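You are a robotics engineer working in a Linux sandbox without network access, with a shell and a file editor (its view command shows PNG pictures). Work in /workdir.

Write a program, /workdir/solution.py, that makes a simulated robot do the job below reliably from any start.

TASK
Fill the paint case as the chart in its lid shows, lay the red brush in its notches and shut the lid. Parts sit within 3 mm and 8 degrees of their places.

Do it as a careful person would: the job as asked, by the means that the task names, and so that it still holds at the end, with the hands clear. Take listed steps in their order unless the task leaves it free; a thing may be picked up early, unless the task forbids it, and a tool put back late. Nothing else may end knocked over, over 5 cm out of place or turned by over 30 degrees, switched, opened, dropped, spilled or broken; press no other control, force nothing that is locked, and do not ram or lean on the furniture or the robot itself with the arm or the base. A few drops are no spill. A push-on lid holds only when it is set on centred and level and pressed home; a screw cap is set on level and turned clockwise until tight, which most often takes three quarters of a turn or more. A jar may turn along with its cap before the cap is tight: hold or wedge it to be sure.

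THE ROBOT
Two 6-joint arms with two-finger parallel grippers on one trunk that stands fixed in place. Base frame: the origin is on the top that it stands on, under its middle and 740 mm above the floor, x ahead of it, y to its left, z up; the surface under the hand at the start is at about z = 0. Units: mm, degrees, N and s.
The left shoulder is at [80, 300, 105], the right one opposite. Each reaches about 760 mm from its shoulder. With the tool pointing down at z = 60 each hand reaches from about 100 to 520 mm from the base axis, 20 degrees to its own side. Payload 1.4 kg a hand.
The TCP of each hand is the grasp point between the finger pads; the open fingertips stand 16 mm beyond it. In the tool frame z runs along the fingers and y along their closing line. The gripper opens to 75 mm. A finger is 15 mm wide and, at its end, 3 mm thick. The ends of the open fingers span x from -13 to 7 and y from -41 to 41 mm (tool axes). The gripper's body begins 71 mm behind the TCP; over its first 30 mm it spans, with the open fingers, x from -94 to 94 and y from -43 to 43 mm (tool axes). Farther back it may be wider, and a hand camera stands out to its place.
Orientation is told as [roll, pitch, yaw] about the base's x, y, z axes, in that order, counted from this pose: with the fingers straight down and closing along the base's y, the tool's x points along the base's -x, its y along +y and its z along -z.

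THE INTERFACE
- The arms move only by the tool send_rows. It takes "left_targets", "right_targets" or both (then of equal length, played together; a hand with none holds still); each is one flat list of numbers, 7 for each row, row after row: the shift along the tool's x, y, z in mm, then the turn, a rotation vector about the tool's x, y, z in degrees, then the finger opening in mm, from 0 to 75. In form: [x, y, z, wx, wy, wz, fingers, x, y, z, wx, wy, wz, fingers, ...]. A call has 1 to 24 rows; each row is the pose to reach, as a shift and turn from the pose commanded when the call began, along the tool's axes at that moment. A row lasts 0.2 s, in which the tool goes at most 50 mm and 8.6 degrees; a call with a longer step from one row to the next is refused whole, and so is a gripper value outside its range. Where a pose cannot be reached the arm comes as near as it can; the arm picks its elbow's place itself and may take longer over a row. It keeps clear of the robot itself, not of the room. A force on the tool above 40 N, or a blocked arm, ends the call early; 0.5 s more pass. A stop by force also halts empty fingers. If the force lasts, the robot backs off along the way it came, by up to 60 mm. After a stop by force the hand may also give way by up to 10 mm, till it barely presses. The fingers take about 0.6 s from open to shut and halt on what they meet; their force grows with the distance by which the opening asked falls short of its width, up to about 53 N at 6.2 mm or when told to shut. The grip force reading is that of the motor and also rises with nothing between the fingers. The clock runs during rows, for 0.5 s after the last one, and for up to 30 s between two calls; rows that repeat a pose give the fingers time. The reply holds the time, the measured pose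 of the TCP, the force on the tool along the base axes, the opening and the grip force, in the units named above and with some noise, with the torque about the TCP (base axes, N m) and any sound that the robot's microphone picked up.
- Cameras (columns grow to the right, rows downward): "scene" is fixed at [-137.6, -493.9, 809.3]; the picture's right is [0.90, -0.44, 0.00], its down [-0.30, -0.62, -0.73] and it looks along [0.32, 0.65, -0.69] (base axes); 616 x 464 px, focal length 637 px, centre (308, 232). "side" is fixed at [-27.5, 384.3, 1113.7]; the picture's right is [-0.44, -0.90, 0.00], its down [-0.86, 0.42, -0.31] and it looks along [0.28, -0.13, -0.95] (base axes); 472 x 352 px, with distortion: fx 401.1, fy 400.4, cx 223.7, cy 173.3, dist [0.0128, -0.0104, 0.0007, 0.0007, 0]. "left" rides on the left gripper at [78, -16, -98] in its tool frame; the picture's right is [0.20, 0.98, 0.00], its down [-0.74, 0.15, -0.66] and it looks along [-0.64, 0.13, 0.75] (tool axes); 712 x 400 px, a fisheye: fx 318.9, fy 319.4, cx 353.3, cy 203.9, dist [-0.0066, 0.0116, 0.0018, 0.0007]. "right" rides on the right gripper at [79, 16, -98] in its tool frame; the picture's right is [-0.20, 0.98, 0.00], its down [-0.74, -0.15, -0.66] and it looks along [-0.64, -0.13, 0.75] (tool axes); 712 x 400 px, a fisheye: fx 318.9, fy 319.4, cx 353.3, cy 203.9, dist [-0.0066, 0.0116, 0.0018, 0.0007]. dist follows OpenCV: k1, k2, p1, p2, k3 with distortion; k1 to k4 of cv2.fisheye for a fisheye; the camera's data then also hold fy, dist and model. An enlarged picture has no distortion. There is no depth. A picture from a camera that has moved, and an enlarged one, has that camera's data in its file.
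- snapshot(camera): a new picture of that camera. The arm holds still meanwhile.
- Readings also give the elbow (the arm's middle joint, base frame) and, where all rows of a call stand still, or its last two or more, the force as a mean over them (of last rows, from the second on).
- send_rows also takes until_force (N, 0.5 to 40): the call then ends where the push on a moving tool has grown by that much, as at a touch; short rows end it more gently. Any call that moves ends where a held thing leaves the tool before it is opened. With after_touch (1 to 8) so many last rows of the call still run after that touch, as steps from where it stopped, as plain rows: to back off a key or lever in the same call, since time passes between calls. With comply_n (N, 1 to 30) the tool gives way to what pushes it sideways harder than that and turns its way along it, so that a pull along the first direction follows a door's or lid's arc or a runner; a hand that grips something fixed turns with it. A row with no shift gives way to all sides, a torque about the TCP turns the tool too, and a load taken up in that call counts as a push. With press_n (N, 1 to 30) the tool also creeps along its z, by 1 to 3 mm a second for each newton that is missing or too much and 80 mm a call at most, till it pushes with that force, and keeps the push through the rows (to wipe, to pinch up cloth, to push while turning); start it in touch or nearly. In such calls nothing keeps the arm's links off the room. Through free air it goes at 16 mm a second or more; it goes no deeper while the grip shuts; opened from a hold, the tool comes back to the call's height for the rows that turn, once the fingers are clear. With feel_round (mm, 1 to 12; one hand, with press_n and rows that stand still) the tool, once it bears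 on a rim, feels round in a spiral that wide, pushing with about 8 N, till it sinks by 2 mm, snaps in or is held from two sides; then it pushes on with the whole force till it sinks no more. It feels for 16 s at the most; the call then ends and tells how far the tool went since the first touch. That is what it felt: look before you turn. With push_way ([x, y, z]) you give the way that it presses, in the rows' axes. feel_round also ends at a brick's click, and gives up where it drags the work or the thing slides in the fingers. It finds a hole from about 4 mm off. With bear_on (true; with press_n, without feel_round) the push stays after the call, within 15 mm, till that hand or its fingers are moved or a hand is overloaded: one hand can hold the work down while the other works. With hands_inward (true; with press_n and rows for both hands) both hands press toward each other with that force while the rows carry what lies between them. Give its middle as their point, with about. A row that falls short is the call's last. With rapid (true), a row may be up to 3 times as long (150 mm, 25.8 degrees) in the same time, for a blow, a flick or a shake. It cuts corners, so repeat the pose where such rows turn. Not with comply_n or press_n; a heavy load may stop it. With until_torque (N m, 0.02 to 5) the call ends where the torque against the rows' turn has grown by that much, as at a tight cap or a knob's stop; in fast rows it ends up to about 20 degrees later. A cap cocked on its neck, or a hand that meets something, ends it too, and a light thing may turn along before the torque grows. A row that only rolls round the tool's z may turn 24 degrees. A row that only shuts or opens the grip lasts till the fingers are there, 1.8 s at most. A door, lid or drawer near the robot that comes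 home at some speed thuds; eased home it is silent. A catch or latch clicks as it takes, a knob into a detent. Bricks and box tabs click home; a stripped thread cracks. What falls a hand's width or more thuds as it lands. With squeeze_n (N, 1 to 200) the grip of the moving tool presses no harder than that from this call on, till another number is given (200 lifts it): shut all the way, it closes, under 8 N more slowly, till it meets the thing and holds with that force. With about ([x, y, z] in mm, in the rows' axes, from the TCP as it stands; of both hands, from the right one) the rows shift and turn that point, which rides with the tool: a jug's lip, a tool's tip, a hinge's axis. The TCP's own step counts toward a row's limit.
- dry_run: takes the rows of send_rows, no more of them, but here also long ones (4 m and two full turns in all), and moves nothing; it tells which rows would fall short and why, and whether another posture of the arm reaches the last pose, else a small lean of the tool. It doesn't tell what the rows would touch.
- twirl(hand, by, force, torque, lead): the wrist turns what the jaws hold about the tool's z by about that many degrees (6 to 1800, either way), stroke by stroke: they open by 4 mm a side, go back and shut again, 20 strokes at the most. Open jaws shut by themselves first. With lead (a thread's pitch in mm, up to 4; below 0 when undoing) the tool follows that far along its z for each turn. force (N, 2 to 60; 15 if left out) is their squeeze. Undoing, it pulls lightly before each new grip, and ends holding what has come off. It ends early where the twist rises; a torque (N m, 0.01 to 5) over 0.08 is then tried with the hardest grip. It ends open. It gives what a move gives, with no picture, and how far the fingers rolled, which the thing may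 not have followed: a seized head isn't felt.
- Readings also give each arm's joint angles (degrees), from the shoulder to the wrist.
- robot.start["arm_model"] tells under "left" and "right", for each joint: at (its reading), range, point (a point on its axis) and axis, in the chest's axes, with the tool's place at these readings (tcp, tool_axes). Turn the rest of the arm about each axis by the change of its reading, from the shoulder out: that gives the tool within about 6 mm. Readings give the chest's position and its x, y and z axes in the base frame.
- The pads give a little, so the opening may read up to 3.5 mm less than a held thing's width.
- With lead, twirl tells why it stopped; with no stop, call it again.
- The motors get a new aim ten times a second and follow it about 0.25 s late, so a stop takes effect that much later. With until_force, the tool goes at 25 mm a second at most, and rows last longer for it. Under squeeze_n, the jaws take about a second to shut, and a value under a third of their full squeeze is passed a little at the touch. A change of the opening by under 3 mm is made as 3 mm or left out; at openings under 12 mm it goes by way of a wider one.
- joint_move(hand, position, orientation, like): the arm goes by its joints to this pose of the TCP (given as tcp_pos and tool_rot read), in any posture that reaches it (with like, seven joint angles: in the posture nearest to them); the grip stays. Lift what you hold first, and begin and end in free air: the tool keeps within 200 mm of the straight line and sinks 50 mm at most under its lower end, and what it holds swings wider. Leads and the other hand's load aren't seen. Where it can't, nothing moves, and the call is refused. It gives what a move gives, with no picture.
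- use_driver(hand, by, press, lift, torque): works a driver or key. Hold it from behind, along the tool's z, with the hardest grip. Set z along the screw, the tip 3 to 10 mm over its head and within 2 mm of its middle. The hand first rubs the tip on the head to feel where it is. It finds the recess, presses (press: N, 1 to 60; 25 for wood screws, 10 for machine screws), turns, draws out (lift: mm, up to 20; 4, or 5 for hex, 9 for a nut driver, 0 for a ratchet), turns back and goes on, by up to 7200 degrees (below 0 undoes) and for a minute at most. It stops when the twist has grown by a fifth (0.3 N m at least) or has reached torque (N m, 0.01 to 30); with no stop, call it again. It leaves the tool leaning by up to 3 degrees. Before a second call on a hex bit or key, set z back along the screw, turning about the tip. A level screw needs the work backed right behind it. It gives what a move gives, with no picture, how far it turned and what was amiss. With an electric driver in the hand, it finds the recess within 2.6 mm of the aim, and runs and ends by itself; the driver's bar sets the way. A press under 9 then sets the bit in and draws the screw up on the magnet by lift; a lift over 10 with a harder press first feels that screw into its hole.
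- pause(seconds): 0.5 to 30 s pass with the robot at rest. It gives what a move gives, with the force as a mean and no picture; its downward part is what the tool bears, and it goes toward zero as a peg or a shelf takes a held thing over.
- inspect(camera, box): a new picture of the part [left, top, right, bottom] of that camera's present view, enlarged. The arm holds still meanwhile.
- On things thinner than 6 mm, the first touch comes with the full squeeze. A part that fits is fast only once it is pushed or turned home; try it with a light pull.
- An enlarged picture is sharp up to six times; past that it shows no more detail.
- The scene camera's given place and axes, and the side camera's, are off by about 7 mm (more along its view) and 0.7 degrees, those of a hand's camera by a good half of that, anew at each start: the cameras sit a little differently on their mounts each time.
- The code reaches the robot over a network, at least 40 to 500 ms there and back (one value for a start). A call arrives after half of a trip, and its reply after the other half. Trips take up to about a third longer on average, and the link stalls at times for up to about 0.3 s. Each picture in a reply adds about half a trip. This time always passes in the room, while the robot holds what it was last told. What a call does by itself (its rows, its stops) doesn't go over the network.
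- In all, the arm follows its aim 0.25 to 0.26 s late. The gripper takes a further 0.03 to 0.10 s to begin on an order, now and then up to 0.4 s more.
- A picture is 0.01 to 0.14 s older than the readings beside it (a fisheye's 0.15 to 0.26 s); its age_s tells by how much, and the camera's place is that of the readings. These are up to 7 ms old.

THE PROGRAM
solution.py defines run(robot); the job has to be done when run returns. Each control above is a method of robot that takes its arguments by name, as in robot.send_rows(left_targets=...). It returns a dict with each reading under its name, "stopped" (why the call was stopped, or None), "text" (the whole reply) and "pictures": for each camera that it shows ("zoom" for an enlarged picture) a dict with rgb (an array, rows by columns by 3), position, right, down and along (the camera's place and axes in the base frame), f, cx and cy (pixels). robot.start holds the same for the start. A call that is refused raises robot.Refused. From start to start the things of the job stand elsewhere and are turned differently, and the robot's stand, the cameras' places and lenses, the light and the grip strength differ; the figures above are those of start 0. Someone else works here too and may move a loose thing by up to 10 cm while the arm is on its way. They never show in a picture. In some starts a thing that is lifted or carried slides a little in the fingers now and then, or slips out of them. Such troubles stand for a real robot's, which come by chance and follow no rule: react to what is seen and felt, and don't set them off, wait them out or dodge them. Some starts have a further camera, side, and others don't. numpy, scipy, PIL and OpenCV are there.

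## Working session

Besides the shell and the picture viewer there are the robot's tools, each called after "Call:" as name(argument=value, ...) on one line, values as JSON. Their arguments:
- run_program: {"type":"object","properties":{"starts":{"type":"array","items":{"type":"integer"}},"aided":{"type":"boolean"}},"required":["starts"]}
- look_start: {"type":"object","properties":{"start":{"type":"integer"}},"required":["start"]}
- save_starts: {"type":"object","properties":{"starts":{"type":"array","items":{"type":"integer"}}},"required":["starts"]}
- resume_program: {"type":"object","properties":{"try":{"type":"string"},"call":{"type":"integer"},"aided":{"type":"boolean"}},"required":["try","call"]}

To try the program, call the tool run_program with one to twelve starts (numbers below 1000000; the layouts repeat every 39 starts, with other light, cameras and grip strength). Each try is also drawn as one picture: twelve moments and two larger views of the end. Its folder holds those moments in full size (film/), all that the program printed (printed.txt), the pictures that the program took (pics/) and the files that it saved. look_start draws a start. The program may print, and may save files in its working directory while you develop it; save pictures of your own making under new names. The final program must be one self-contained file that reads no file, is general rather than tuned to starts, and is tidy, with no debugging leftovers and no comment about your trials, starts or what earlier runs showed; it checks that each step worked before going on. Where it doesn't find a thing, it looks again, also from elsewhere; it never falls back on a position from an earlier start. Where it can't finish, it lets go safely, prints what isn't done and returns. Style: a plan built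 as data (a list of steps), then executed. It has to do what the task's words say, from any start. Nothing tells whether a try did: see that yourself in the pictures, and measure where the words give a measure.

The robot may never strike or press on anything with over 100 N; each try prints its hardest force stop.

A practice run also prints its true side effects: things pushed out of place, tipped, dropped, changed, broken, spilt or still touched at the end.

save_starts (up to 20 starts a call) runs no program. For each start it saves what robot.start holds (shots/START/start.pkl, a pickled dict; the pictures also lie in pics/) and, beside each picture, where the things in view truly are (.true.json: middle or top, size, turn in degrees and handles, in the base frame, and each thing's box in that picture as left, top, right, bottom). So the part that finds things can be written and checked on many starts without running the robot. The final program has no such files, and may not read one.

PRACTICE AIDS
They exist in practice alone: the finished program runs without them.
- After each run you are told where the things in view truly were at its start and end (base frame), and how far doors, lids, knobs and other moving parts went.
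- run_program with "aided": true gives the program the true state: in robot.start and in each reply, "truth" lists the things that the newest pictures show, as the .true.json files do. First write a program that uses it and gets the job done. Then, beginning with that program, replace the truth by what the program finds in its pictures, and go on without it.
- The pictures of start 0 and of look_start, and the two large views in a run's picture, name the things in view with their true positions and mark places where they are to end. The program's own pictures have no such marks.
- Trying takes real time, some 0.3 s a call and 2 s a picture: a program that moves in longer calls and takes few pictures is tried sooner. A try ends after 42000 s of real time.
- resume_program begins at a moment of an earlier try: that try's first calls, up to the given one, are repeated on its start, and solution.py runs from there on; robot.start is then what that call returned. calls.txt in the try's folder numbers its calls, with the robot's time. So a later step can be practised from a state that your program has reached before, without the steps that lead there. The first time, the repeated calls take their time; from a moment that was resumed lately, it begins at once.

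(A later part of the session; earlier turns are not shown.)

```bash
cd /workdir; cat src/70_survey.py; cat src/55_scene.py
```

```text
# ---------------------------------------------------------------------------
# The steps of the job
# ---------------------------------------------------------------------------

def note_first_pictures(rig):
    for picture in rig.fixed.values():
        rig.scene.take_in(rig.hide_robot(picture))
    for arm in rig.arms.values():
        rig.scene.take_in(rig.hide_robot(arm.adopt(rig.robot.start["pictures"][arm.side]), arm), arm)


def raise_hands(rig):
    """Lift both hands above the height of any open lid."""
    for arm in rig.arms.values():
        space = Space(arm, [], OPEN)
        bearing, radius, _, heading = space.coordinates(arm.aim)[:4]
        arm.move(space.tools([(bearing, radius, 205, heading, -20, 0), (bearing, 220, 205, 0, -25, 0)]), OPEN, pace=3)
    rig.scan_fixed()


def find_the_case(rig):
    rig.search(lambda: rig.scene.case is not None, 5)


def read_the_chart(rig):
    scene = rig.scene
    for _ in range(4):
        unread = [k for k, readings in enumerate(scene.swatches) if not readings]
        if unread:
            lid = lid_frame(scene.case, LID_OPEN)
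            tray = apply(scene.case, grid(np.linspace(-100, 100, 4), (-40, 40), (TRAY_Z + 1,)))
            places = np.vstack([apply(lid, SWATCHES[unread] * (1, 1, 0) + (0, 0, LID_INNER - 1)), tray])
            normals = np.vstack([np.tile(-lid[:3, 2], (len(unread), 1)), np.tile((0, 0, 1), (len(tray), 1))])
            rig.view(places, np.r_[np.full(len(unread), 8 / len(unread)), np.ones(len(tray))], normals)


def sight_the_case(rig):
    """Once both hands have seen the case, they agree on where things are."""
    tray = apply(rig.scene.case, grid(np.linspace(-110, 110, 6), (-60, 0, 60), (TRAY_Z + 1,)))
    for side in [*SIDE] * 2:
        if side not in rig.reckoning.sighted:
            rig.view(tray, np.ones(len(tray)), least=4, sides=[side])


def find_the_parts(rig):
    rig.search(rig.scene.complete, 10)


def look_round(rig, centres, views):
    """Look at what counts as an obstacle near these places only because it has not been seen."""
    table, places = rig.scene.table, Table.CELLS[::4, ::4]
    nearness = ramp(norm(places[:, :, None] - np.array(centres) * (1, 1, 0)).min(-1), 300, 120)
    for _ in range(views):
        weights = nearness * (table.distance(places) < 0) * ramp(table.unseen[::4, ::4], 0.2, 0.8)
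        if weights.sum() < 10 or not rig.view(places[weights > 0], weights[weights > 0], least=8):
            break


def round_the_lid(scene):
    return list(apply(scene.case, grid((-120, 0, 120), (-60, 150), (0,))))


def find_the_room(rig):
    look_round(rig, round_the_lid(rig.scene) + [part.pose[:3, 3] for part in rig.scene.lying()], 5)


def beside_lid(scene, pose):
    return near_lid(scene, pose) and not scene.in_case(pose)


def is_trapped(rig, part):
    """Whether a part lies near the lid, where no hand can get at it."""
    return (part.pose is not None and beside_lid(rig.scene, part.pose)
            and best_grip(rig, part) < 0 and best_grip(rig, part, makeshift=True) < 2)


def clear_behind_lid(rig, trapped=None):
    """One hand holds the lid forward while the other looks behind it and fetches out what lies there."""
    scene = rig.scene
    behind = apply(scene.case, grid(np.linspace(-110, 110, 8), (112, 135, 160), (8,)))
    trapped = trapped or [pan for pan in scene.assignment().values() if is_trapped(rig, pan)]
    if scene.complete() and not trapped:
        return
    spot = behind[np.argmax(scene.table.at(scene.table.unseen, behind) - 0.002 * norm(behind - behind.mean(0)))]
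    fork = best_hold(rig, trapped or [Pan(flat(*spot[:2], yaw_of(scene.case)), 0.0)])
    if fork is None:
        look_round(rig, round_the_lid(scene), 3)
        raise Awkward("the lid cannot be held aside")
    helper = rig.arms[other(fork.arm.side)]
    try:
        take_lid(rig, fork)
        for n in range(4):
            if not scene.complete():
                rig.view(behind, np.ones(len(behind)), rot(2, 137 * n) @ rot(1, 8 * n) @ (0, 0, 1), near=260, square=0.9)
        for part in trapped + [pan for pan in scene.pans if pan not in trapped and under_lid(scene.case, pan.pose)]:
            if part in scene.lying() and (move := move_aside(rig, part)):
                put_aside(rig, part, move)
    finally:
        with suppress(Setback):
            steady(rig, helper)
            rig.park(helper)
        leave_lid_open(rig, fork)
    if any(is_trapped(rig, part) for part in trapped):
        raise Awkward("something is still out of reach behind the lid")


def under_lid(case, pose):
    x, y, _ = apply(inv(case), pose[:3, 3])
    return abs(x) < CASE_HALF[0] + 10 and 0 < y - HINGE[1] < 110


def fetch(rig, wanted, goals):
    """Get the part that wanted() names into a hand that can bring it to a goal (in the case's frame)."""
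    scene = rig.scene
    for arm in rig.arms.values():
        if arm.load and arm.load.part is wanted() and arm.load.setbacks < 2:
            return arm
        if arm.load:
            set_down(rig, arm)
    rig.look_where_it_fell()
    for stray in [pan for pan in scene.pans if pan is not wanted() and scene.in_case(pan.pose)]:
        if move := move_aside(rig, stray):
            put_aside(rig, stray, move)
    if wanted() is None:
        rig.look_again(wanted)
    if wanted() is None:
        clear_behind_lid(rig)
    for n in range(5):
        if wanted() and best_grip(rig, wanted()) < 4:
            look_round(rig, [wanted().pose[:3, 3]], 2)
        if wanted() and n == 0 and is_trapped(rig, wanted()):
            with suppress(Awkward):
                clear_behind_lid(rig, [wanted()])
        part = wanted()
        if part is None:
            break
        direct = None if part.tumbled else best_move(rig, part, scene.case @ goals)
        rating = direct.rating if direct else -np.inf
        aside = move_aside(rig, part, scene.case @ goals, rating + 6) if rating < (10 if n < 2 else 0) else None
        if aside:
            put_aside(rig, part, aside)
        elif direct:
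            pick(rig, part, direct, lambda: wanted() is part)
            return direct.arm
        elif n > 0 and beside_lid(scene, part.pose):
            clear_behind_lid(rig, [part])
        else:
            round_it = part.pose[:3, 3] + grid(np.linspace(-120, 120, 7), np.linspace(-120, 120, 7), (0,))
            rig.view(round_it, 0.1 + scene.table.at(scene.table.unseen, round_it))
    raise Setback("it is not found, or no hand can take it")


def second_look(rig, part, goal, confirm):
    """Look from above at a part that is at its goal but was not seen to be right there."""
    goal = rig.scene.case @ goal
    off = inv(goal) @ part.pose if part in rig.scene.lying() else shift(z=1000)
    if norm(off[:3, 3]) < 10 and tilt_of(off) < 12 and abs(wrap(yaw_of(off), 180)) < 6:
        points = apply(goal, part.BALLS[:, :3])
        with suppress(Setback):
            if arm := rig.view(points, np.ones(len(points)), near=165, square=0.9):
                confirm(rig, arm)


def fill_well(rig, well):
    pan = rig.scene.assignment().get(well)
    second_look(rig, pan, SEATS[well], partial(confirm_seat, pan=pan, well=well))
    if well not in rig.scene.filled:
        seat_pan(rig, fetch(rig, lambda: rig.scene.assignment().get(well), well_goals(well)), well)


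def lay_the_brush(rig):
    second_look(rig, rig.scene.brush, BRUSH_GOALS[0], confirm_brush)
    if not rig.scene.brush_laid:
        lay_in_notches(rig, fetch(rig, lambda: rig.scene.brush, BRUSH_GOALS))


def ease_lid_down(rig):
    """Turn the lid as far down as a hand can follow it, and slip the fingers off."""
    scene = rig.scene
    fork = next((fork for end in (LET_DOWN, 15.0, 35.0, 60.0) for fork in ways_to_fork(rig, end)), None)
    if fork is None:
        look_round(rig, round_the_lid(scene), 3)
        raise Setback("no hand can turn the lid")
    arm = fork.arm
    try:
        take_lid(rig, fork)
    except Setback:
        if scene.lid > 20:
            leave_lid_open(rig, fork)
            raise
    arm.at_lid, scene.lid = None, 0.0
    away = fork.drawn_back(scene.case, fork.end, 30)
    arm.move([away, raised(rig, arm, away, OPEN, (40.0, 20.0, 0.0))], OPEN, pace=0.8)


def shut_the_lid(rig):
    scene = rig.scene
    if scene.lid > 0:
        ease_lid_down(rig)
    top = apply(scene.case, loop(*CASE_HALF, HINGE[2] + LID_OUTER + 1, 30))
    rig.view(top, np.ones(len(top)))


def withdraw(rig):
    for arm in rig.arms.values():
        if arm.load:
            set_down(rig, arm)
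        rig.park(arm)


def steady(rig, arm):
    """After a setback: note whether the hand still holds its part, lift it clear and look round."""
    if arm.load and arm.width < arm.load.width - 4:
        rig.scene.lose(arm.load.part, arm.tool @ arm.load.held)
        arm.load = None
    if arm.tool[2, 3] < 60:
        arm.move(raised(rig, arm, arm.tool, arm.width, (70 - arm.tool[2, 3], 25.0, 12.0)),
                 None if arm.load else max(arm.opening, arm.width + 4))
        rig.glance(arm)


# ---------------------------------------------------------------------------
# The plan
# ---------------------------------------------------------------------------

@dataclass
class Step:
    """do(rig) is tried till done(scene) holds. A step without done only prepares others, and may be given up."""
    name: str
    do: object
    done: object = None
    tries: int = 3


PLAN = [
    Step("note what the first pictures show", note_first_pictures),
    Step("raise the hands", raise_hands),
    Step("find the case", find_the_case, lambda scene: scene.case is not None),
    Step("let both hands sight the case", sight_the_case),
    Step("read the chart", read_the_chart, lambda scene: all(scene.swatches)),
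    Step("find the pans and the brush", find_the_parts),
    Step("see how much room there is", find_the_room),
    Step("fetch out pans from behind the lid", clear_behind_lid),
    *(Step(f"fill well {k % 6 + 1} of the {('back', 'front')[k // 6]} row", partial(fill_well, well=k),
           lambda scene, k=k: k in scene.filled, tries=7) for k in range(len(WELLS))),
    Step("lay the brush in its notches", lay_the_brush, lambda scene: scene.brush_laid, tries=7),
    Step("shut the lid", shut_the_lid, lambda scene: scene.seen_shut, tries=5),
]


def attempt(rig, step):
    """Try a step once. Gives what went wrong, or None; the hands are then clear of the work again."""
    try:
        return step.do(rig)
    except Exception as setback:
        print(f"{step.name}: {setback}")
        isinstance(setback, Setback) or dbg('!!CRASH', __import__('traceback').format_exc())  #D
        for arm in rig.arms.values():
            if arm.load:
                arm.load.setbacks += 1 + isinstance(setback, Awkward)
            if arm.tool[2, 3] < 90 and (arm.load and arm.load.setbacks > 1 or not isinstance(setback, Moved)):
                arm.spoilt.append(arm.tool)
            with suppress(Exception):
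                steady(rig, arm)
        with suppress(Exception):
            rig.look_where_it_fell()
        return setback


def execute(rig, plan):
    """Always work at the first step that is not done, be it one that has come undone. Gives those left."""
    tries, through = {step.name: step.tries for step in plan}, set()
    while left := [step for step in plan if not (step.done(rig.scene) if step.done else step.name in through)]:
        step = left[0]
        if tries[step.name] <= 0:
            break
        setback = attempt(rig, step)
        tries[step.name] -= 0.4 if isinstance(setback, Moved) else 1
        if setback is None or tries[step.name] <= 0:
            through.add(step.name)
    return left


def run(robot):
    rig = Rig(robot)
    left = [step.name for step in execute(rig, PLAN) if step.done]
    print("Not done: " + "; ".join(left) if left else "The case is filled, the brush laid in and the lid shut.")
    execute(rig, [Step("draw the hands back", withdraw)])


# ---------------------------------------------------------------------------
# What is known of the things
# ---------------------------------------------------------------------------

UNLIKE, BOUNCE = 6.5, 220.0


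class Scene:
    """The things on the table, kept up to date from each wide picture."""

    def __init__(self, trodden):
        self.table, self.trodden = Table(), trodden
        self.case, self.case_doubt, self.lid, self.seen_shut = None, np.inf, LID_OPEN, False
        self.swatches = [[] for _ in WELLS]
        self.pans, self.filled, self.fallen, self.missed = [], {}, None, None
        self.brush, self.rest, self.brush_height, self.brush_laid = None, None, REST_Z, False

    def lid_blocks(self):
        return [] if self.case is None else lid_blocks(self.case, self.lid)

    def lying(self):
        """The loose parts that no hand holds."""
        return [part for part in self.pans + [self.brush] if part and part.pose is not None]

    def in_case(self, pose):
        return self.case is not None and (np.abs(apply(inv(self.case), pose[:3, 3])[:2]) < CASE_HALF).all()

    def low_blocks(self, without=None):
        boxes = [part.block(part.pose) for part in self.lying() if part is not without]
        if self.case is not None:
            boxes += case_blocks(self.case) + notch_blocks(self.case)
            boxes += [pan_block(self.case @ SEATS[k]) for k in self.filled]
        return boxes + ([] if self.rest is None else rest_blocks(self.rest))

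    def obstacles(self, without=None):
        """Till the case is found, its lid may stand anywhere."""
        lid = self.lid_blocks() or [block(HERE, (170, -900, 0), (900, 900, 175))]
        return self.low_blocks(without) + lid + [self.table]

    def complete(self):
        return self.brush and len(self.assignment()) + len(self.filled) == len(WELLS)

    def take_in(self, picture, arm=None):
        """Bring everything up to date from a wide picture. Gives the case's fit in it, or None."""
        case = self.track_case(picture, arm)
        self.track_pans(picture, arm)
        self.track_brush(picture)
        self.table.add(picture, self.lid_blocks())
        self.update_table()
        return case

    def update_table(self):
        lid = [] if self.case is None else lid_blocks(self.case, LID_OPEN)[:1]
        self.table.update(self.low_blocks() + lid + self.trodden + FOOT_PLATES)

    def track_case(self, picture, arm):
        """Find the case in a picture, near where it was if that is known. Gives the fit or None."""
        if self.case is None:
            self.table.add(picture, [])
            places = Table.CELLS[::2, ::2][cv2.erode(np.uint8(~self.table.bare), disc(11))[::2, ::2] > 0]
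            places = places[picture.shows(picture.pixels(places)) & (picture.sharpness(places) > 0.42)]
            places = places[(norm(places - (350, 0, 0)) < 420) & (places[:, 0] > 130)]
            guesses = level_frames(places, range(0, 360, 6))
            fit = find_case(picture, guesses, FINE_STAGES, self.filled, self.lid) if len(places) else None
        elif self.lid == 0:
            fit = find_shut_case(picture, self.case)
            self.seen_shut |= fit is not None
            if fit is None and find_case(picture, self.case[None], NEAR_STAGES, self.filled, LID_OPEN):
                self.lid = LID_OPEN
            return fit
        else:
            fit = self.refind_case(picture)
        if fit is None:
            return None
        if arm:
            arm.learn(picture, fit, is_case=True)
        doubt = picture.doubt(fit.pose[:3, 3])
        trust, slack = (8, 1.5 * doubt) if arm else (0, 25 + doubt)
        if self.case is None or doubt < self.case_doubt + trust or norm(fit.pose[:2, 3] - self.case[:2, 3]) > slack:
            self.place_case(arm.reckoning.case if arm else fit.pose, doubt)
        for k, readings in enumerate(self.swatches if self.lid == LID_OPEN else []):
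            colour = swatch_colour(picture, fit.pose, k)
            if colour is not None:
                readings.append((picture.sharpness(fit.pose[:3, 3]), colour))
        return fit

    def place_case(self, pose, doubt):
        """Parts that lie in the case go along with it; no pan can stand on the table there."""
        case = level(pose)
        for part in self.lying():
            if self.in_case(part.pose):
                part.pose = case @ inv(self.case) @ part.pose
        self.case, self.case_doubt = case, doubt
        self.pans = [pan for pan in self.pans if not (pan.stands and self.in_case(pan.pose))]

    def take_up(self, part):
        part.pose = None
        self.brush_height = BRUSH_RADIUS if part is self.brush else self.brush_height

    def seat(self, pan, well):
        self.pans.remove(pan)
        self.filled[well] = pan

    def unseat(self, well, pose):
        """Count a well's pan as loose again; pose is in the case's frame."""
        self.pans.append(self.filled.pop(well))
        self.pans[-1].pose, self.pans[-1].doubt = self.case @ pose, 15.0

    def lose(self, part, pose):
        """Count a part as fallen near this pose, so that it is looked for."""
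        self.pans = [pan for pan in self.pans if pan is not part]
        self.brush = None if part is self.brush else self.brush
        self.fallen, part.pose = part, pose
        self.table.unseen[norm(Table.CELLS[..., :2] - pose[:2, 3]) < 90] = 1.0

    def near_fall(self, point):
        return isinstance(self.fallen, Pan) and norm(point[:2] - self.fallen.pose[:2, 3]) < BOUNCE

    def track_fallen_pan(self, picture, least):
        """Take the fallen pan back if the picture shows it with so high a rating."""
        known = [pan.pose for pan in self.pans if pan.pose is not None] + list(self.case @ SEATS[list(self.filled)])
        middles = apply(np.reshape(known, (-1, 4, 4)), [PAN_MIDDLE]).reshape(-1, 3)
        eye, pan = picture.pose[:3, 3], self.fallen

        def support(point):
            if self.near_fall(point) and in_sight(point, eye, self.lid_blocks()):
                return TRAY_Z if self.in_case(shift(*point)) else 0.0
            return None

        for rating, fit in find_fallen_pans(picture, support, pan.colour):
            pose = self.brought_to_rest(fit.pose, eye)
            dbg('fallen? %.2f' % rating, short(fit.pose), short(pose)) if rating > least - 0.1 else None  #D
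            if rating > least and pose is not None and (norm(middles - apply(pose, PAN_MIDDLE)) > 13).all() and (
                    not self.is_a_well(pose)):
                self.fallen, pan.pose, pan.doubt = None, pose, 15.0
                self.pans.append(pan)
                return

    def is_a_well(self, pose):
        """An empty well looks much like a pan that lies upside down."""
        off = inv(self.case @ SEATS) @ pose
        return (stance_of(pose) == UPSIDE_DOWN and abs(wrap(yaw_of(off[0]), 180)) < 6
                and norm(off[:, :2, 3]).min() < 12)

    def brought_to_rest(self, pose, eye):
        """A pan's frame, moved along the line of sight to where it lies on something; None if that is far off."""
        poses = frame(p=np.arange(-14, 23)[:, None] * unit(pose[:3, 3] - eye)) @ pose
        points = apply(poses, grid(*np.linspace(-0.4, 0.4, 5) * PAN[:, None]) + PAN_MIDDLE)
        boxes = case_blocks(self.case) + notch_blocks(self.case) + ([] if self.rest is None else rest_blocks(self.rest))
        boxes += [pan_block(self.case @ SEATS[k]) for k in self.filled]
        sunk = np.min([points[..., 2]] + [box.distance(points) for box in boxes], (0, 2)) < 1.5
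        pose = poses[sunk.argmax()]
        if sunk[0] or not sunk.any():
            return None
        lying = Pan.on_table(pose)
        clear = min(box.distance(apply(lying, Pan.BALLS[:, :3])).min() for box in boxes) > 2
        return lying if clear else pose

    def refind_case(self, picture):
        tray = apply(self.case, grid(np.linspace(-110, 110, 7), (-60, -14, 42), (TRAY_Z,)))
        if (picture.shows(picture.pixels(tray)) & in_sight(tray, picture.pose[:3, 3], self.lid_blocks())).sum() < 4:
            return None
        near = find_case(picture, self.case[None], NEAR_STAGES, self.filled, self.lid)
        if near and near.share > 0.78:
            return near
        far = find_case(picture, self.case @ moves(120, 7, 30, 5), FINE_STAGES, self.filled, self.lid)
        return best_fit((near, far))

    def track_pans(self, picture, arm):
        """Merge the pans in a picture with the known ones; forget those in whose place it shows bare table."""
        places = Table.CELLS[40:-20, 30:-30].reshape(-1, 3)
        taken = [] if self.case is None else [block(self.case, (*np.negative(CASE_HALF), 0), (*CASE_HALF, 1), 8)]
        for box in taken + [pan_block(pan.pose, 14) for pan in self.pans if pan.pose is not None and not pan.stands]:
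            places = places[box.distance(places) > 0]
        sightings, now = [], max((pan.seen for pan in self.pans), default=0) + 1
        for fit in find_pans(picture, places):
            colour, doubt = pan_colour(picture, fit.pose), picture.doubt(fit.pose[:3, 3])
            if colour is not None and doubt < 45:
                sightings.append(Pan(level(fit.pose), doubt, [(picture.sharpness(fit.pose[:3, 3]), colour)], now))
        lying = [pan for pan in self.pans if pan.stands]
        costs = np.array([[norm(new.pose[:2, 3] - old.pose[:2, 3]) / (12 + new.doubt + old.doubt)
                           + colour_gap(new.colour, old.colour) / 5 for old in lying] for new in sightings])
        costs = np.minimum(costs.reshape(len(sightings), len(lying)), 1.4)
        pairs = [(sightings[i], lying[j]) for i, j in zip(*linear_sum_assignment(costs)) if costs[i, j] < 1.4]
        for new, old in pairs:
            old.readings, old.seen = old.readings + new.readings, now
            if new.doubt < old.doubt + 3 or norm(new.pose[:2, 3] - old.pose[:2, 3]) > 5 + new.doubt + old.doubt:
                old.pose, old.doubt = new.pose, new.doubt
        met = [pan for pair in pairs for pan in pair]
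        self.pans = [pan for pan in self.pans if pan in met or pan not in lying or not self.gone(picture, pan)]
        self.pans += [pan for pan in sightings if pan not in met and not self.near_fall(pan.pose[:3, 3])]

    @staticmethod
    def gone(picture, part):
        """Whether the picture shows bare table all over where a part should be."""
        place = part.pose[:3, 3] * (1, 1, 0)
        reach = 1 + picture.doubt(place) / 2
        pixels = picture.pixels(place + grid((-reach, 0, reach), (-reach, 0, reach), (8,)))
        return (picture.sharpness(place) > 0.6 and picture.shows(pixels, 12).all()
                and picture.sample(pixels, picture.kinds[GREEN]).mean() > 0.85)

    def track_brush(self, picture):
        """The brush is taken to lie on its rest till a hand has had it."""
        known = self.brush
        if self.brush_laid or known and known.pose is None:
            return
        fit = find_brush(picture, self.brush_height)
        if fit is None or not self.in_case(fit.pose) and green_beside(picture, fit.pose) < 0.15:
            self.brush = None if known and self.gone(picture, known) else known
            return
        pose = picture.at_height(fit.pose, LAID_Z if self.in_case(fit.pose) else self.brush_height)
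        doubt = picture.doubt(pose[:3, 3])
        whole = picture.shows(picture.pixels(apply(pose, [(x, 0, 0) for x in (-BRUSH_HALF, *FERRULE)]))).all()
        if known is None or norm(pose[:2, 3] - known.pose[:2, 3]) > (15 + 2 * doubt if whole else 70) or (
                whole and doubt < known.doubt + 3):
            self.brush, self.fallen = known or Brush(pose, doubt), None if isinstance(self.fallen, Brush) else self.fallen
            self.brush.pose, self.brush.doubt = pose, doubt
            self.rest = level(pose) if pose[2, 3] == REST_Z else self.rest

    def assignment(self):
        """For each empty well whose colour has been found, the pan; of two alike, the one seen last."""
        wells = [k for k, readings in enumerate(self.swatches) if readings]
        if not wells or not self.pans:
            return {}
        chart = np.array([best_colour(self.swatches[k], 1.0) for k in wells])
        gaps = np.array([pan.unlike(chart) for pan in self.pans])
        fitting = (gaps < np.minimum(gaps.min(1, keepdims=True) + 2, UNLIKE)) & [k not in self.filled for k in wells]
        ages = np.array([[np.mean([pan.seen < mate.seen for mate in self.pans])] for pan in self.pans])
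        pairs = zip(*linear_sum_assignment(np.where(fitting, gaps ** 2 + 12 * ages, UNLIKE ** 2 + 12)))
        return {wells[j]: self.pans[i] for i, j in pairs if fitting[i, j]}

    def hiding_places(self):
        """Points on the table where something may still lie unseen, each with how likely that is."""
        weight = self.table.unseen * ~self.table.under(self.low_blocks() + FOOT_PLATES, 10)
        weight = cv2.erode(weight, disc(2))[::4, ::4]
        places = Table.CELLS[::4, ::4] + (0, 0, 8)
        middle = (330, 0, 0) if self.case is None else self.case[:3, 3]
        weight = weight * ramp(norm(places - middle), 620, 380)
        weight *= ramp(np.minimum(*(norm(places - arm_base(side)) for side in SIDE)), 760, 640)
        weight *= np.where(self.table.at(self.table.to_edge, places) > 0, 1.0, 0.15)
        return places[weight > 0.01], weight[weight > 0.01]
```

```bash
cd /workdir; cat src/20_space.py; cat src/50_arm.py
```

```text
class Space:
    """The room that one arm has among a set of obstacles, and ways through it."""

    LOW = 45.0
    TRAVEL_GAP = 12.0
    WEIGHTS = np.array([6.0, 1.0, 1.0, 2.0, 3.0, 3.0])

    def __init__(self, arm, obstacles, opening, load=None, other=None):
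        self.side, self.offsets, self.spoilt = arm.side, arm.offsets, arm.spoilt
        self.opening, self.load, self.other = opening, load, other
        self.low = [o for o in obstacles if o.top < self.LOW]
        self.tall = [o for o in obstacles if o.top >= self.LOW]

    def room(self, tools):
        """How many degrees the joints' readings keep from their limits."""
        return joint_room(joints_of(self.side, tools) - self.offsets)

    def gaps(self, tools):
        """Clearance (mm, 30 at most) for each tool frame; -99 where the joints don't reach."""
        tools = np.asarray(tools).reshape(-1, 4, 4)
        q = joints_of(self.side, tools)
        reached = joint_room(q - self.offsets) > 1.5
        result = np.full(len(tools), -99.0)
        if not reached.any():
            return result
        centres, radii = arm_balls(self.side, q[reached], self.opening, self.load)
        lever = norm(centres - apply(tools[reached], [(0, 0, TIP_Z)]))
        radii = radii + 0.045 * np.clip(lever - 20, 0, 300)
        gap = np.minimum(centres[..., 2] - radii, 30.0)
        low = centres[..., 2] - radii < self.LOW + 30
        gap[low] = np.minimum(gap[low], self._distance(self.low, centres[low]) - radii[low])
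        gap = np.minimum(gap, self._distance(self.tall + [POLE], centres) - radii)
        outer = len(LINK_BALLS[0]) + len(LINK_BALLS[1]) - 1
        to_trunk = self._distance(TRUNK, centres[:, outer:])
        close = (to_trunk - radii[:, outer:]).min(-1) < 30
        as_read = arm_balls(self.side, q[reached][close] - self.offsets, self.opening, self.load)[0]
        to_trunk[close] = np.minimum(to_trunk[close], self._distance(TRUNK, as_read[:, outer:]) - 3)
        gap[:, outer:] = np.minimum(gap[:, outer:], to_trunk - radii[:, outer:])
        if self.other is not None:
            near, sizes = self.other
            squared = (centres ** 2).sum(-1)[..., None] + (near ** 2).sum(-1) - 2 * centres @ near.T
            gap = np.minimum(gap, (np.sqrt(np.maximum(squared, 0)) - sizes).min(-1) - radii)
        result[reached] = gap.min(-1)
        return result

    def dislike(self, tools):
        """How like each tool frame is to those at which something has gone wrong."""
        total = np.zeros(len(tools))
        for spoilt in self.spoilt:
            off = to_vector(inv(spoilt) @ tools)
            total += 6 * ramp(norm(off[:, :3]), 70, 40) * ramp(norm(off[:, 3:]), 35, 5)
        return total

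    @staticmethod
    def _distance(obstacles, points):
        d = np.full(points.shape[:-1], 999.0)
        for o in obstacles:
            d = np.minimum(d, o.distance(points))
        return d

    def coordinates(self, tool):
        """Bearing, radius and height about the arm's base; heading off the bearing, pitch and lean."""
        x, y = tool[:2, 3] - arm_base(self.side)[:2]
        bearing = np.degrees(np.arctan2(y, x))
        lean, pitch, yaw = Rotation.from_matrix(tool[:3, :3] @ TOOL_DOWN).as_euler("xyz", degrees=True)
        return np.array([bearing, np.hypot(x, y), tool[2, 3], wrap(yaw - bearing), pitch, lean])

    def tools(self, c):
        c = np.asarray(c, float)
        bearing = np.radians(c[..., 0])
        x, y = arm_base(self.side)[:2]
        place = np.stack([x + c[..., 1] * np.cos(bearing), y + c[..., 1] * np.sin(bearing), c[..., 2]], -1)
        return frame(rot(2, c[..., 0] + c[..., 3]) @ rot(1, c[..., 4]) @ rot(0, c[..., 5]) @ TOOL_DOWN, place)

    def length(self, a, b):
        return norm((b - a) * self.WEIGHTS)

    def steps(self, a, b, step=10.0):
        return np.linspace(a, b, int(self.length(a, b) / step) + 2)

    def way(self, start, goal, rng):
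        """Tool frames of a clear way from start to goal, or None. A loaded hand stays level and low if it can."""
        ends = np.array([self.coordinates(start), self.coordinates(goal)])
        end_gaps = np.minimum(self.gaps(np.array([start, goal])), self.TRAVEL_GAP) - 1.0
        if end_gaps[1] < -8:
            return None

        def free(c):
            need = np.minimum(self.TRAVEL_GAP, (end_gaps + 0.06 * self.length(c[:, None], ends)).min(-1))
            if end_gaps[0] < -50:
                need = np.where(self.length(c, ends[0]) < 30, -100, np.maximum(need, 0))
            return self.gaps(self.tools(c)) >= need

        def clear(a, b):
            return free(self.steps(a, b)).all()

        corners = [ends[0], ends[1]] if clear(*ends) else self._search(ends, free, rng)
        if corners is None:
            return None
        for _ in range(30 if len(corners) > 2 else 0):
            dense = np.vstack([self.steps(a, b, 30)[:-1] for a, b in zip(corners, corners[1:])] + [corners[-1]])
            owner = np.concatenate([[k] * (len(self.steps(a, b, 30)) - 1)
                                    for k, (a, b) in enumerate(zip(corners, corners[1:]))] + [[len(corners) - 1]])
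            i, j = sorted(rng.integers(len(dense), size=2))
            if owner[j] > owner[i] and clear(dense[i], dense[j]):
                corners = corners[:owner[i] + 1] + [dense[i], dense[j]] + corners[owner[j] + 1:]
        return self.tools(np.vstack([self.steps(a, b, 15)[1:] for a, b in zip(corners, corners[1:])]))

    def _search(self, ends, free, rng):
        """Grow a tree from either end until the two meet."""
        trees = [[(ends[0], None)], [(ends[1], None)]]

        def grow(tree, target):
            k = int(np.argmin(self.length(np.array([c for c, _ in tree]), target)))
            steps = self.steps(tree[k][0], target)
            ok = free(steps)
            n = len(ok) if ok.all() else int(np.argmin(ok))
            for c in [*steps[6:n - 1:8], *(steps[n - 1:n] if n > 1 else [])]:
                tree.append((c, k))
                k = len(tree) - 1
            return k, ok.all()

        def branch(tree, k):
            return [] if k is None else branch(tree, tree[k][1]) + [tree[k][0]]

        low, high = ends.min(0), ends.max(0)
        for attempt in range(400):
            width = min(1.0, 0.25 + attempt / 80)
            loose = width if self.load is None else min(1.0, attempt / 140)
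            below = np.array([25, 60 + 200 * width, 0, 60 * width, 45 * loose, 30 * loose])
            above = np.array([25, 120 * width, 30 + 200 * (width if self.load is None else width ** 2),
                              60 * width, 15 * loose, 30 * loose])
            targets = rng.uniform(np.maximum(low - below, (-150, 110, 0, -125, -70, -70)), high + above, (12, 6))
            targets = targets[free(targets)]
            if len(targets):
                first = attempt % 2
                i, _ = grow(trees[first], targets[0])
                j, met = grow(trees[1 - first], trees[first][i][0])
                if met:
                    corners = branch(trees[first], i) + branch(trees[1 - first], j)[::-1]
                    return corners[::-1] if first else corners
        return None


# ---------------------------------------------------------------------------
# Driving one arm
# ---------------------------------------------------------------------------

class Setback(Exception):
    """A step did not go as planned; it may be tried again after a fresh look."""


class Moved(Setback):
    """Something is not where it was, and the plan for it has to be made anew."""

    def __init__(self, what):
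        super().__init__(f"{what} was not where it had been")


class Blocked(Setback):
    """No clear way was found."""


class Awkward(Setback):
    """A part is held in a way that does not serve, and has to be put down and taken anew."""


RIGHT_MOUNT = from_vector([78.5, 16.2, -97.8, -29.5, -36.28, 96.85])
MOUNT = {"right": RIGHT_MOUNT, "left": np.diag([1, -1, 1, 1.0]) @ RIGHT_MOUNT @ np.diag([-1, 1, 1, 1.0])}
OPEN = 75.0


def finger_hulls(opening):
    """Convex pieces of the gripper, in the tool frame."""
    hulls = [np.array([(x, s * (opening / 2 + y), z) for z, front, back, thick in pair
                       for x in (front, back) for y in (0, thick)])
             for s in (1, -1) for pair in zip(FINGER, FINGER[1:])]
    return hulls + [grid((-96, 15), (-62, 62), (-56, -75))]


def offset_by(side, tools, offsets):
    return links_of(side, joints_of(side, tools) + offsets)[3]


class Reckoning:
    """A Kalman filter for both arms' joint offsets and for the case's x, y and yaw, which tie the two together."""

    SLOTS = {"left": slice(0, 6), "right": slice(6, 12)}
    SPREAD = np.r_[np.tile((2.0, 1.3, 1.3, 2.3, 2.0, 2.0), 2), 0, 0, 0]
    DRIFT, UNKNOWN = np.r_[np.zeros(12), 0.7, 0.7, 0.2], np.r_[np.zeros(12), 300, 300, 60]
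    NOISE = np.array([1.8, 1.8, 0.7, 0.25, 0.25, 0.3])

    def __init__(self):
        self.state, self.covariance = np.zeros(15), np.diag(self.SPREAD ** 2 + self.UNKNOWN ** 2)
        self.sighted = set()

    @property
    def case(self):
        return flat(*self.state[12:])

    def learn(self, side, read, in_tool, fit_covariance, is_case):
        """Take in a thing that lies flat on the table, as a hand at the reading saw it."""
        slot, rows = self.SLOTS[side], slice(0, 6) if is_case else slice(2, 5)
        seen = offset_by(side, read, self.state[slot]) @ in_tool

        def faults(state):
            meant = frame(rot(2, state[..., 14]), state[..., 12:] * (1, 1, 0)) if is_case else level(seen)
            return to_vector(inv(meant) @ offset_by(side, read, state[..., slot]) @ in_tool)[..., rows]

        def update(state, covariance, limit):
            fault = faults(state)
            slopes = (faults(state + 0.1 * np.eye(15)) - fault).T / 0.1
            spread = slopes @ covariance @ slopes.T + (9 * fit_covariance + np.diag(self.NOISE ** 2))[rows, rows]
            if fault @ np.linalg.solve(spread, fault) > limit:
                return False
            gain = covariance @ slopes.T @ np.linalg.inv(spread)
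            self.state, self.covariance = state - gain @ fault, covariance - gain @ slopes @ covariance
            return True

        wander = self.DRIFT.copy()
        wander[slot] = 0.05 * self.SPREAD[slot]
        covariance = self.covariance + np.diag(wander ** 2)
        if not is_case:
            update(self.state, covariance, 60)
        elif not (self.sighted and update(self.state, covariance, 30)):
            # The case has been moved, perhaps a while ago, so what it has taught is doubted again.
            self.sighted.clear()
            update(np.r_[self.state[:12], seen[:2, 3], yaw_of(seen)],
                   covariance + np.diag((0.3 * self.SPREAD) ** 2 + self.UNKNOWN ** 2), 60)
        self.sighted |= {side} if is_case else set()


class Arm:
    """Poses given to and taken from an arm are true ones: the readings, corrected by learned joint offsets."""

    def __init__(self, robot, side, reckoning):
        self.robot, self.side, self.reckoning = robot, side, reckoning
        self.gain, self.mount, self.mount_known = np.ones(3, np.float32), MOUNT[side], False
        self.take_readings(robot.start)
        self.sent, self.opening = self.read, min(self.width, OPEN)
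        self.load, self.at_lid, self.spoilt = None, None, []
        self.lens = self.adopt(robot.start["pictures"][side])

    def take_readings(self, reply):
        roll, pitch, yaw = reply[self.side + "_tool_rot"]
        self.read = frame(rot(2, yaw) @ rot(1, pitch) @ rot(0, roll) @ TOOL_DOWN, reply[self.side + "_tcp_pos"])
        self.width = reply[self.side + "_width"]

    @property
    def offsets(self):
        return self.reckoning.state[Reckoning.SLOTS[self.side]]

    @property
    def tool(self):
        return offset_by(self.side, self.read, self.offsets)

    @property
    def aim(self):
        return offset_by(self.side, self.sent, self.offsets)

    def shadow(self):
        """The strip of table under the arm."""
        base = arm_base(self.side)
        x, y = self.tool[:2, 3] - base[:2]
        return block(flat(*base[:2], np.degrees(np.arctan2(y, x))), (-90, -70, 0), (np.hypot(x, y), 70, 1))

    def hide_load(self, picture, pad):
        picture.hide(apply(inv(self.mount), self.load.part.block(self.load.held, pad).corners()), 1)

    def load_balls(self):
        return None if self.load is None else self.load.balls()

    def balls(self, tool=None):
        return arm_balls(self.side, joints_of(self.side, self.tool if tool is None else tool), self.width,
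                         self.load_balls())

    def move(self, tools=None, opening=None, pace=1.0, rest=1, **options):
        """Pass through the tool frames; pace 1 is 10 mm or 2 degrees a row. opening may be given for each frame."""
        opening = np.clip(self.opening if opening is None else opening, 0, OPEN)
        rows, openings = [self.sent], np.atleast_1d(opening)
        if tools is not None:
            corners = np.concatenate([[self.sent], offset_by(self.side, np.reshape(tools, (-1, 4, 4)), -self.offsets)])
            legs = to_vector(inv(corners[:-1]) @ corners[1:])
            times = np.r_[0, np.cumsum(np.maximum(norm(legs[:, :3]) / 10, norm(legs[:, 3:]) / 2) / pace + 1e-6)]
            places = np.interp(np.linspace(0, times[-1], int(times[-1]) + 2)[1:], times, np.arange(len(times)))
            leg = np.minimum(places.astype(int), len(legs) - 1)
            rows = list(corners[leg] @ from_vector(legs[leg] * (places - leg)[:, None]))
            openings = np.interp(places, np.arange(1, len(times)), np.broadcast_to(opening, len(legs)))
        self.play(rows + rows[-1:] * rest, np.r_[openings, [openings[-1]] * rest], **options)

    def play(self, rows, openings, **options):
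        """Send poses, in the arm's own reckoning, one to a row."""
        for first in range(0, len(rows), 24):
            part, self.opening = np.array(rows[first:first + 24]), openings[first:first + 24][-1]
            targets = np.column_stack([to_vector(inv(self.sent) @ part), openings[first:first + 24]])
            reply = self.robot.send_rows(**{self.side + "_targets": targets.ravel().tolist()}, **options)
            self.take_readings(reply)
            lag = to_vector(inv(self.read) @ part[-1])
            astray = norm(lag[:3]) > 25 or norm(lag[3:]) > 8
            self.sent = self.read if reply["stopped"] or astray else part[-1]
            if reply["stopped"] or astray:
                raise Setback(reply["stopped"] or f"the {self.side} arm fell short of its aim")
            if self.load and self.width < self.load.width - 4:
                raise Setback(f"the {self.load.part.NAME} left the {self.side} hand")

    def settle(self, tool, way=(0, 0, -6.0)):
        """Arrive along the way with every joint turning, so that play and friction are taken up alike each time."""
        end = joints_of(self.side, tool)
        lead = joints_of(self.side, shift(*np.negative(way)) @ tool) - end
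        lead = np.where(np.abs(lead) < 0.02, 1, np.sign(lead)) * np.maximum(np.abs(lead), (0.8, 0.6, 0.6, 1.1, 1.1, 1.1))
        start = links_of(self.side, end + lead)[3]
        count = int(max(norm(start[:3, 3] - self.aim[:3, 3]) / 15, norm(to_vector(inv(self.aim) @ start)[3:]) / 4)) + 1
        tools = [*between(self.aim, start, np.arange(1, count + 1) / count),
                 *links_of(self.side, end + np.outer((1, 0.65, 0.3, 0, 0), lead))[3]]
        self.play(list(offset_by(self.side, np.array(tools), -self.offsets)), np.full(len(tools), self.opening))

    def follow(self, tools, openings, stride):
        """Go along tool frames, so many at a time, making up for how far the arm has sagged or trailed so far."""
        for first in range(0, len(tools), stride):
            lag = np.clip(self.aim[:3, 3] - self.tool[:3, 3], -12, 12)
            self.move(shift(*lag) @ np.array(tools[first:first + stride]), openings[first:first + stride], pace=0.7)

    def lower(self, point, height, up):
        """Sink, by the readings, till a point in the tool's frame is down at a height along up, or is held up."""
        left = np.inf
        for _ in range(3):
            before, left = left, apply(self.tool, point) @ up - height
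            if left < 0.7 or before > 5 and before - left < 0.4 * min(before, 8.0):
                break
            self.move(shift(*-min(left, 8.0) * up) @ self.aim, pace=0.3)

    def look(self, at=None, half_width=200):
        """An enlarged picture from the hand's camera round a point, with the fingers marked as hidden."""
        self.lens.pose = self.tool @ self.mount
        middle = self.lens.centre if at is None else self.lens.pixels(np.array([at]))[0]
        half = np.minimum(half_width, self.lens.size / 2)
        middle = np.clip(middle, half, self.lens.size - half)
        box = np.round(np.r_[middle - half, middle + half]).astype(int).tolist()
        return self.adopt(self.robot.inspect(camera=self.side, box=box)["pictures"]["zoom"])

    def glance(self):
        return self.adopt(self.robot.snapshot(camera=self.side)["pictures"][self.side])

    def adopt(self, data):
        picture = Picture(data, self.gain)
        self.gain = picture.gain
        if not self.mount_known:
            self.find_mount(picture)
        self.place(picture)
        for hull in finger_hulls(self.width):
            picture.hide(apply(inv(self.mount), hull), picture.focal[0] * (0.002 if self.mount_known else 0.04))
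        return picture

    def place(self, picture):
        """Give a picture the camera's present pose, and how far that may be off."""
        picture.pose, slot = self.tool @ self.mount, Reckoning.SLOTS[self.side]
        nudged = offset_by(self.side, self.read, self.offsets + 0.1 * np.eye(6)) @ self.mount
        slopes = to_vector(inv(picture.pose) @ nudged).T / 0.1
        spread = np.sqrt(np.diag(slopes @ self.reckoning.covariance[slot, slot] @ slopes.T))
        picture.slack, picture.skew = 0.6 * norm(spread[:3]), np.radians(0.8 + 0.35 * norm(spread[3:]))

    def find_mount(self, picture):
        """Find where the camera really sits on the hand from how it sees the open fingers."""
        if self.width < 55:
            return
        picture.pose = MOUNT[self.side]
        reaches = np.array((14, 9, 6, 4, 3, 2, 2)) * max(1, picture.focal[0] / 450)
        fits = [fit_edges(picture, shift(*picture.pose[:3, :3] @ seed), lambda eye: finger_edges(self.width), reaches,
                          (4, 4, 4, 0.4, 0.4, 0.4), HERE) for seed in grid((-3, 3), (0,), (-5, 5))]
        best = max(fits, key=lambda fit: fit.found)
        if best.share > 0.78 and best.shown > 60:
            self.mount, self.mount_known = inv(best.pose) @ picture.pose, True

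    def learn(self, picture, fit, is_case):
        """Refine the joint offsets from a thing that lies flat on the table; moves picture and fit along."""
        in_tool = inv(self.tool) @ fit.pose
        self.reckoning.learn(self.side, self.read, in_tool, fit.covariance, is_case)
        self.place(picture)
        fit.pose = self.tool @ in_tool
```

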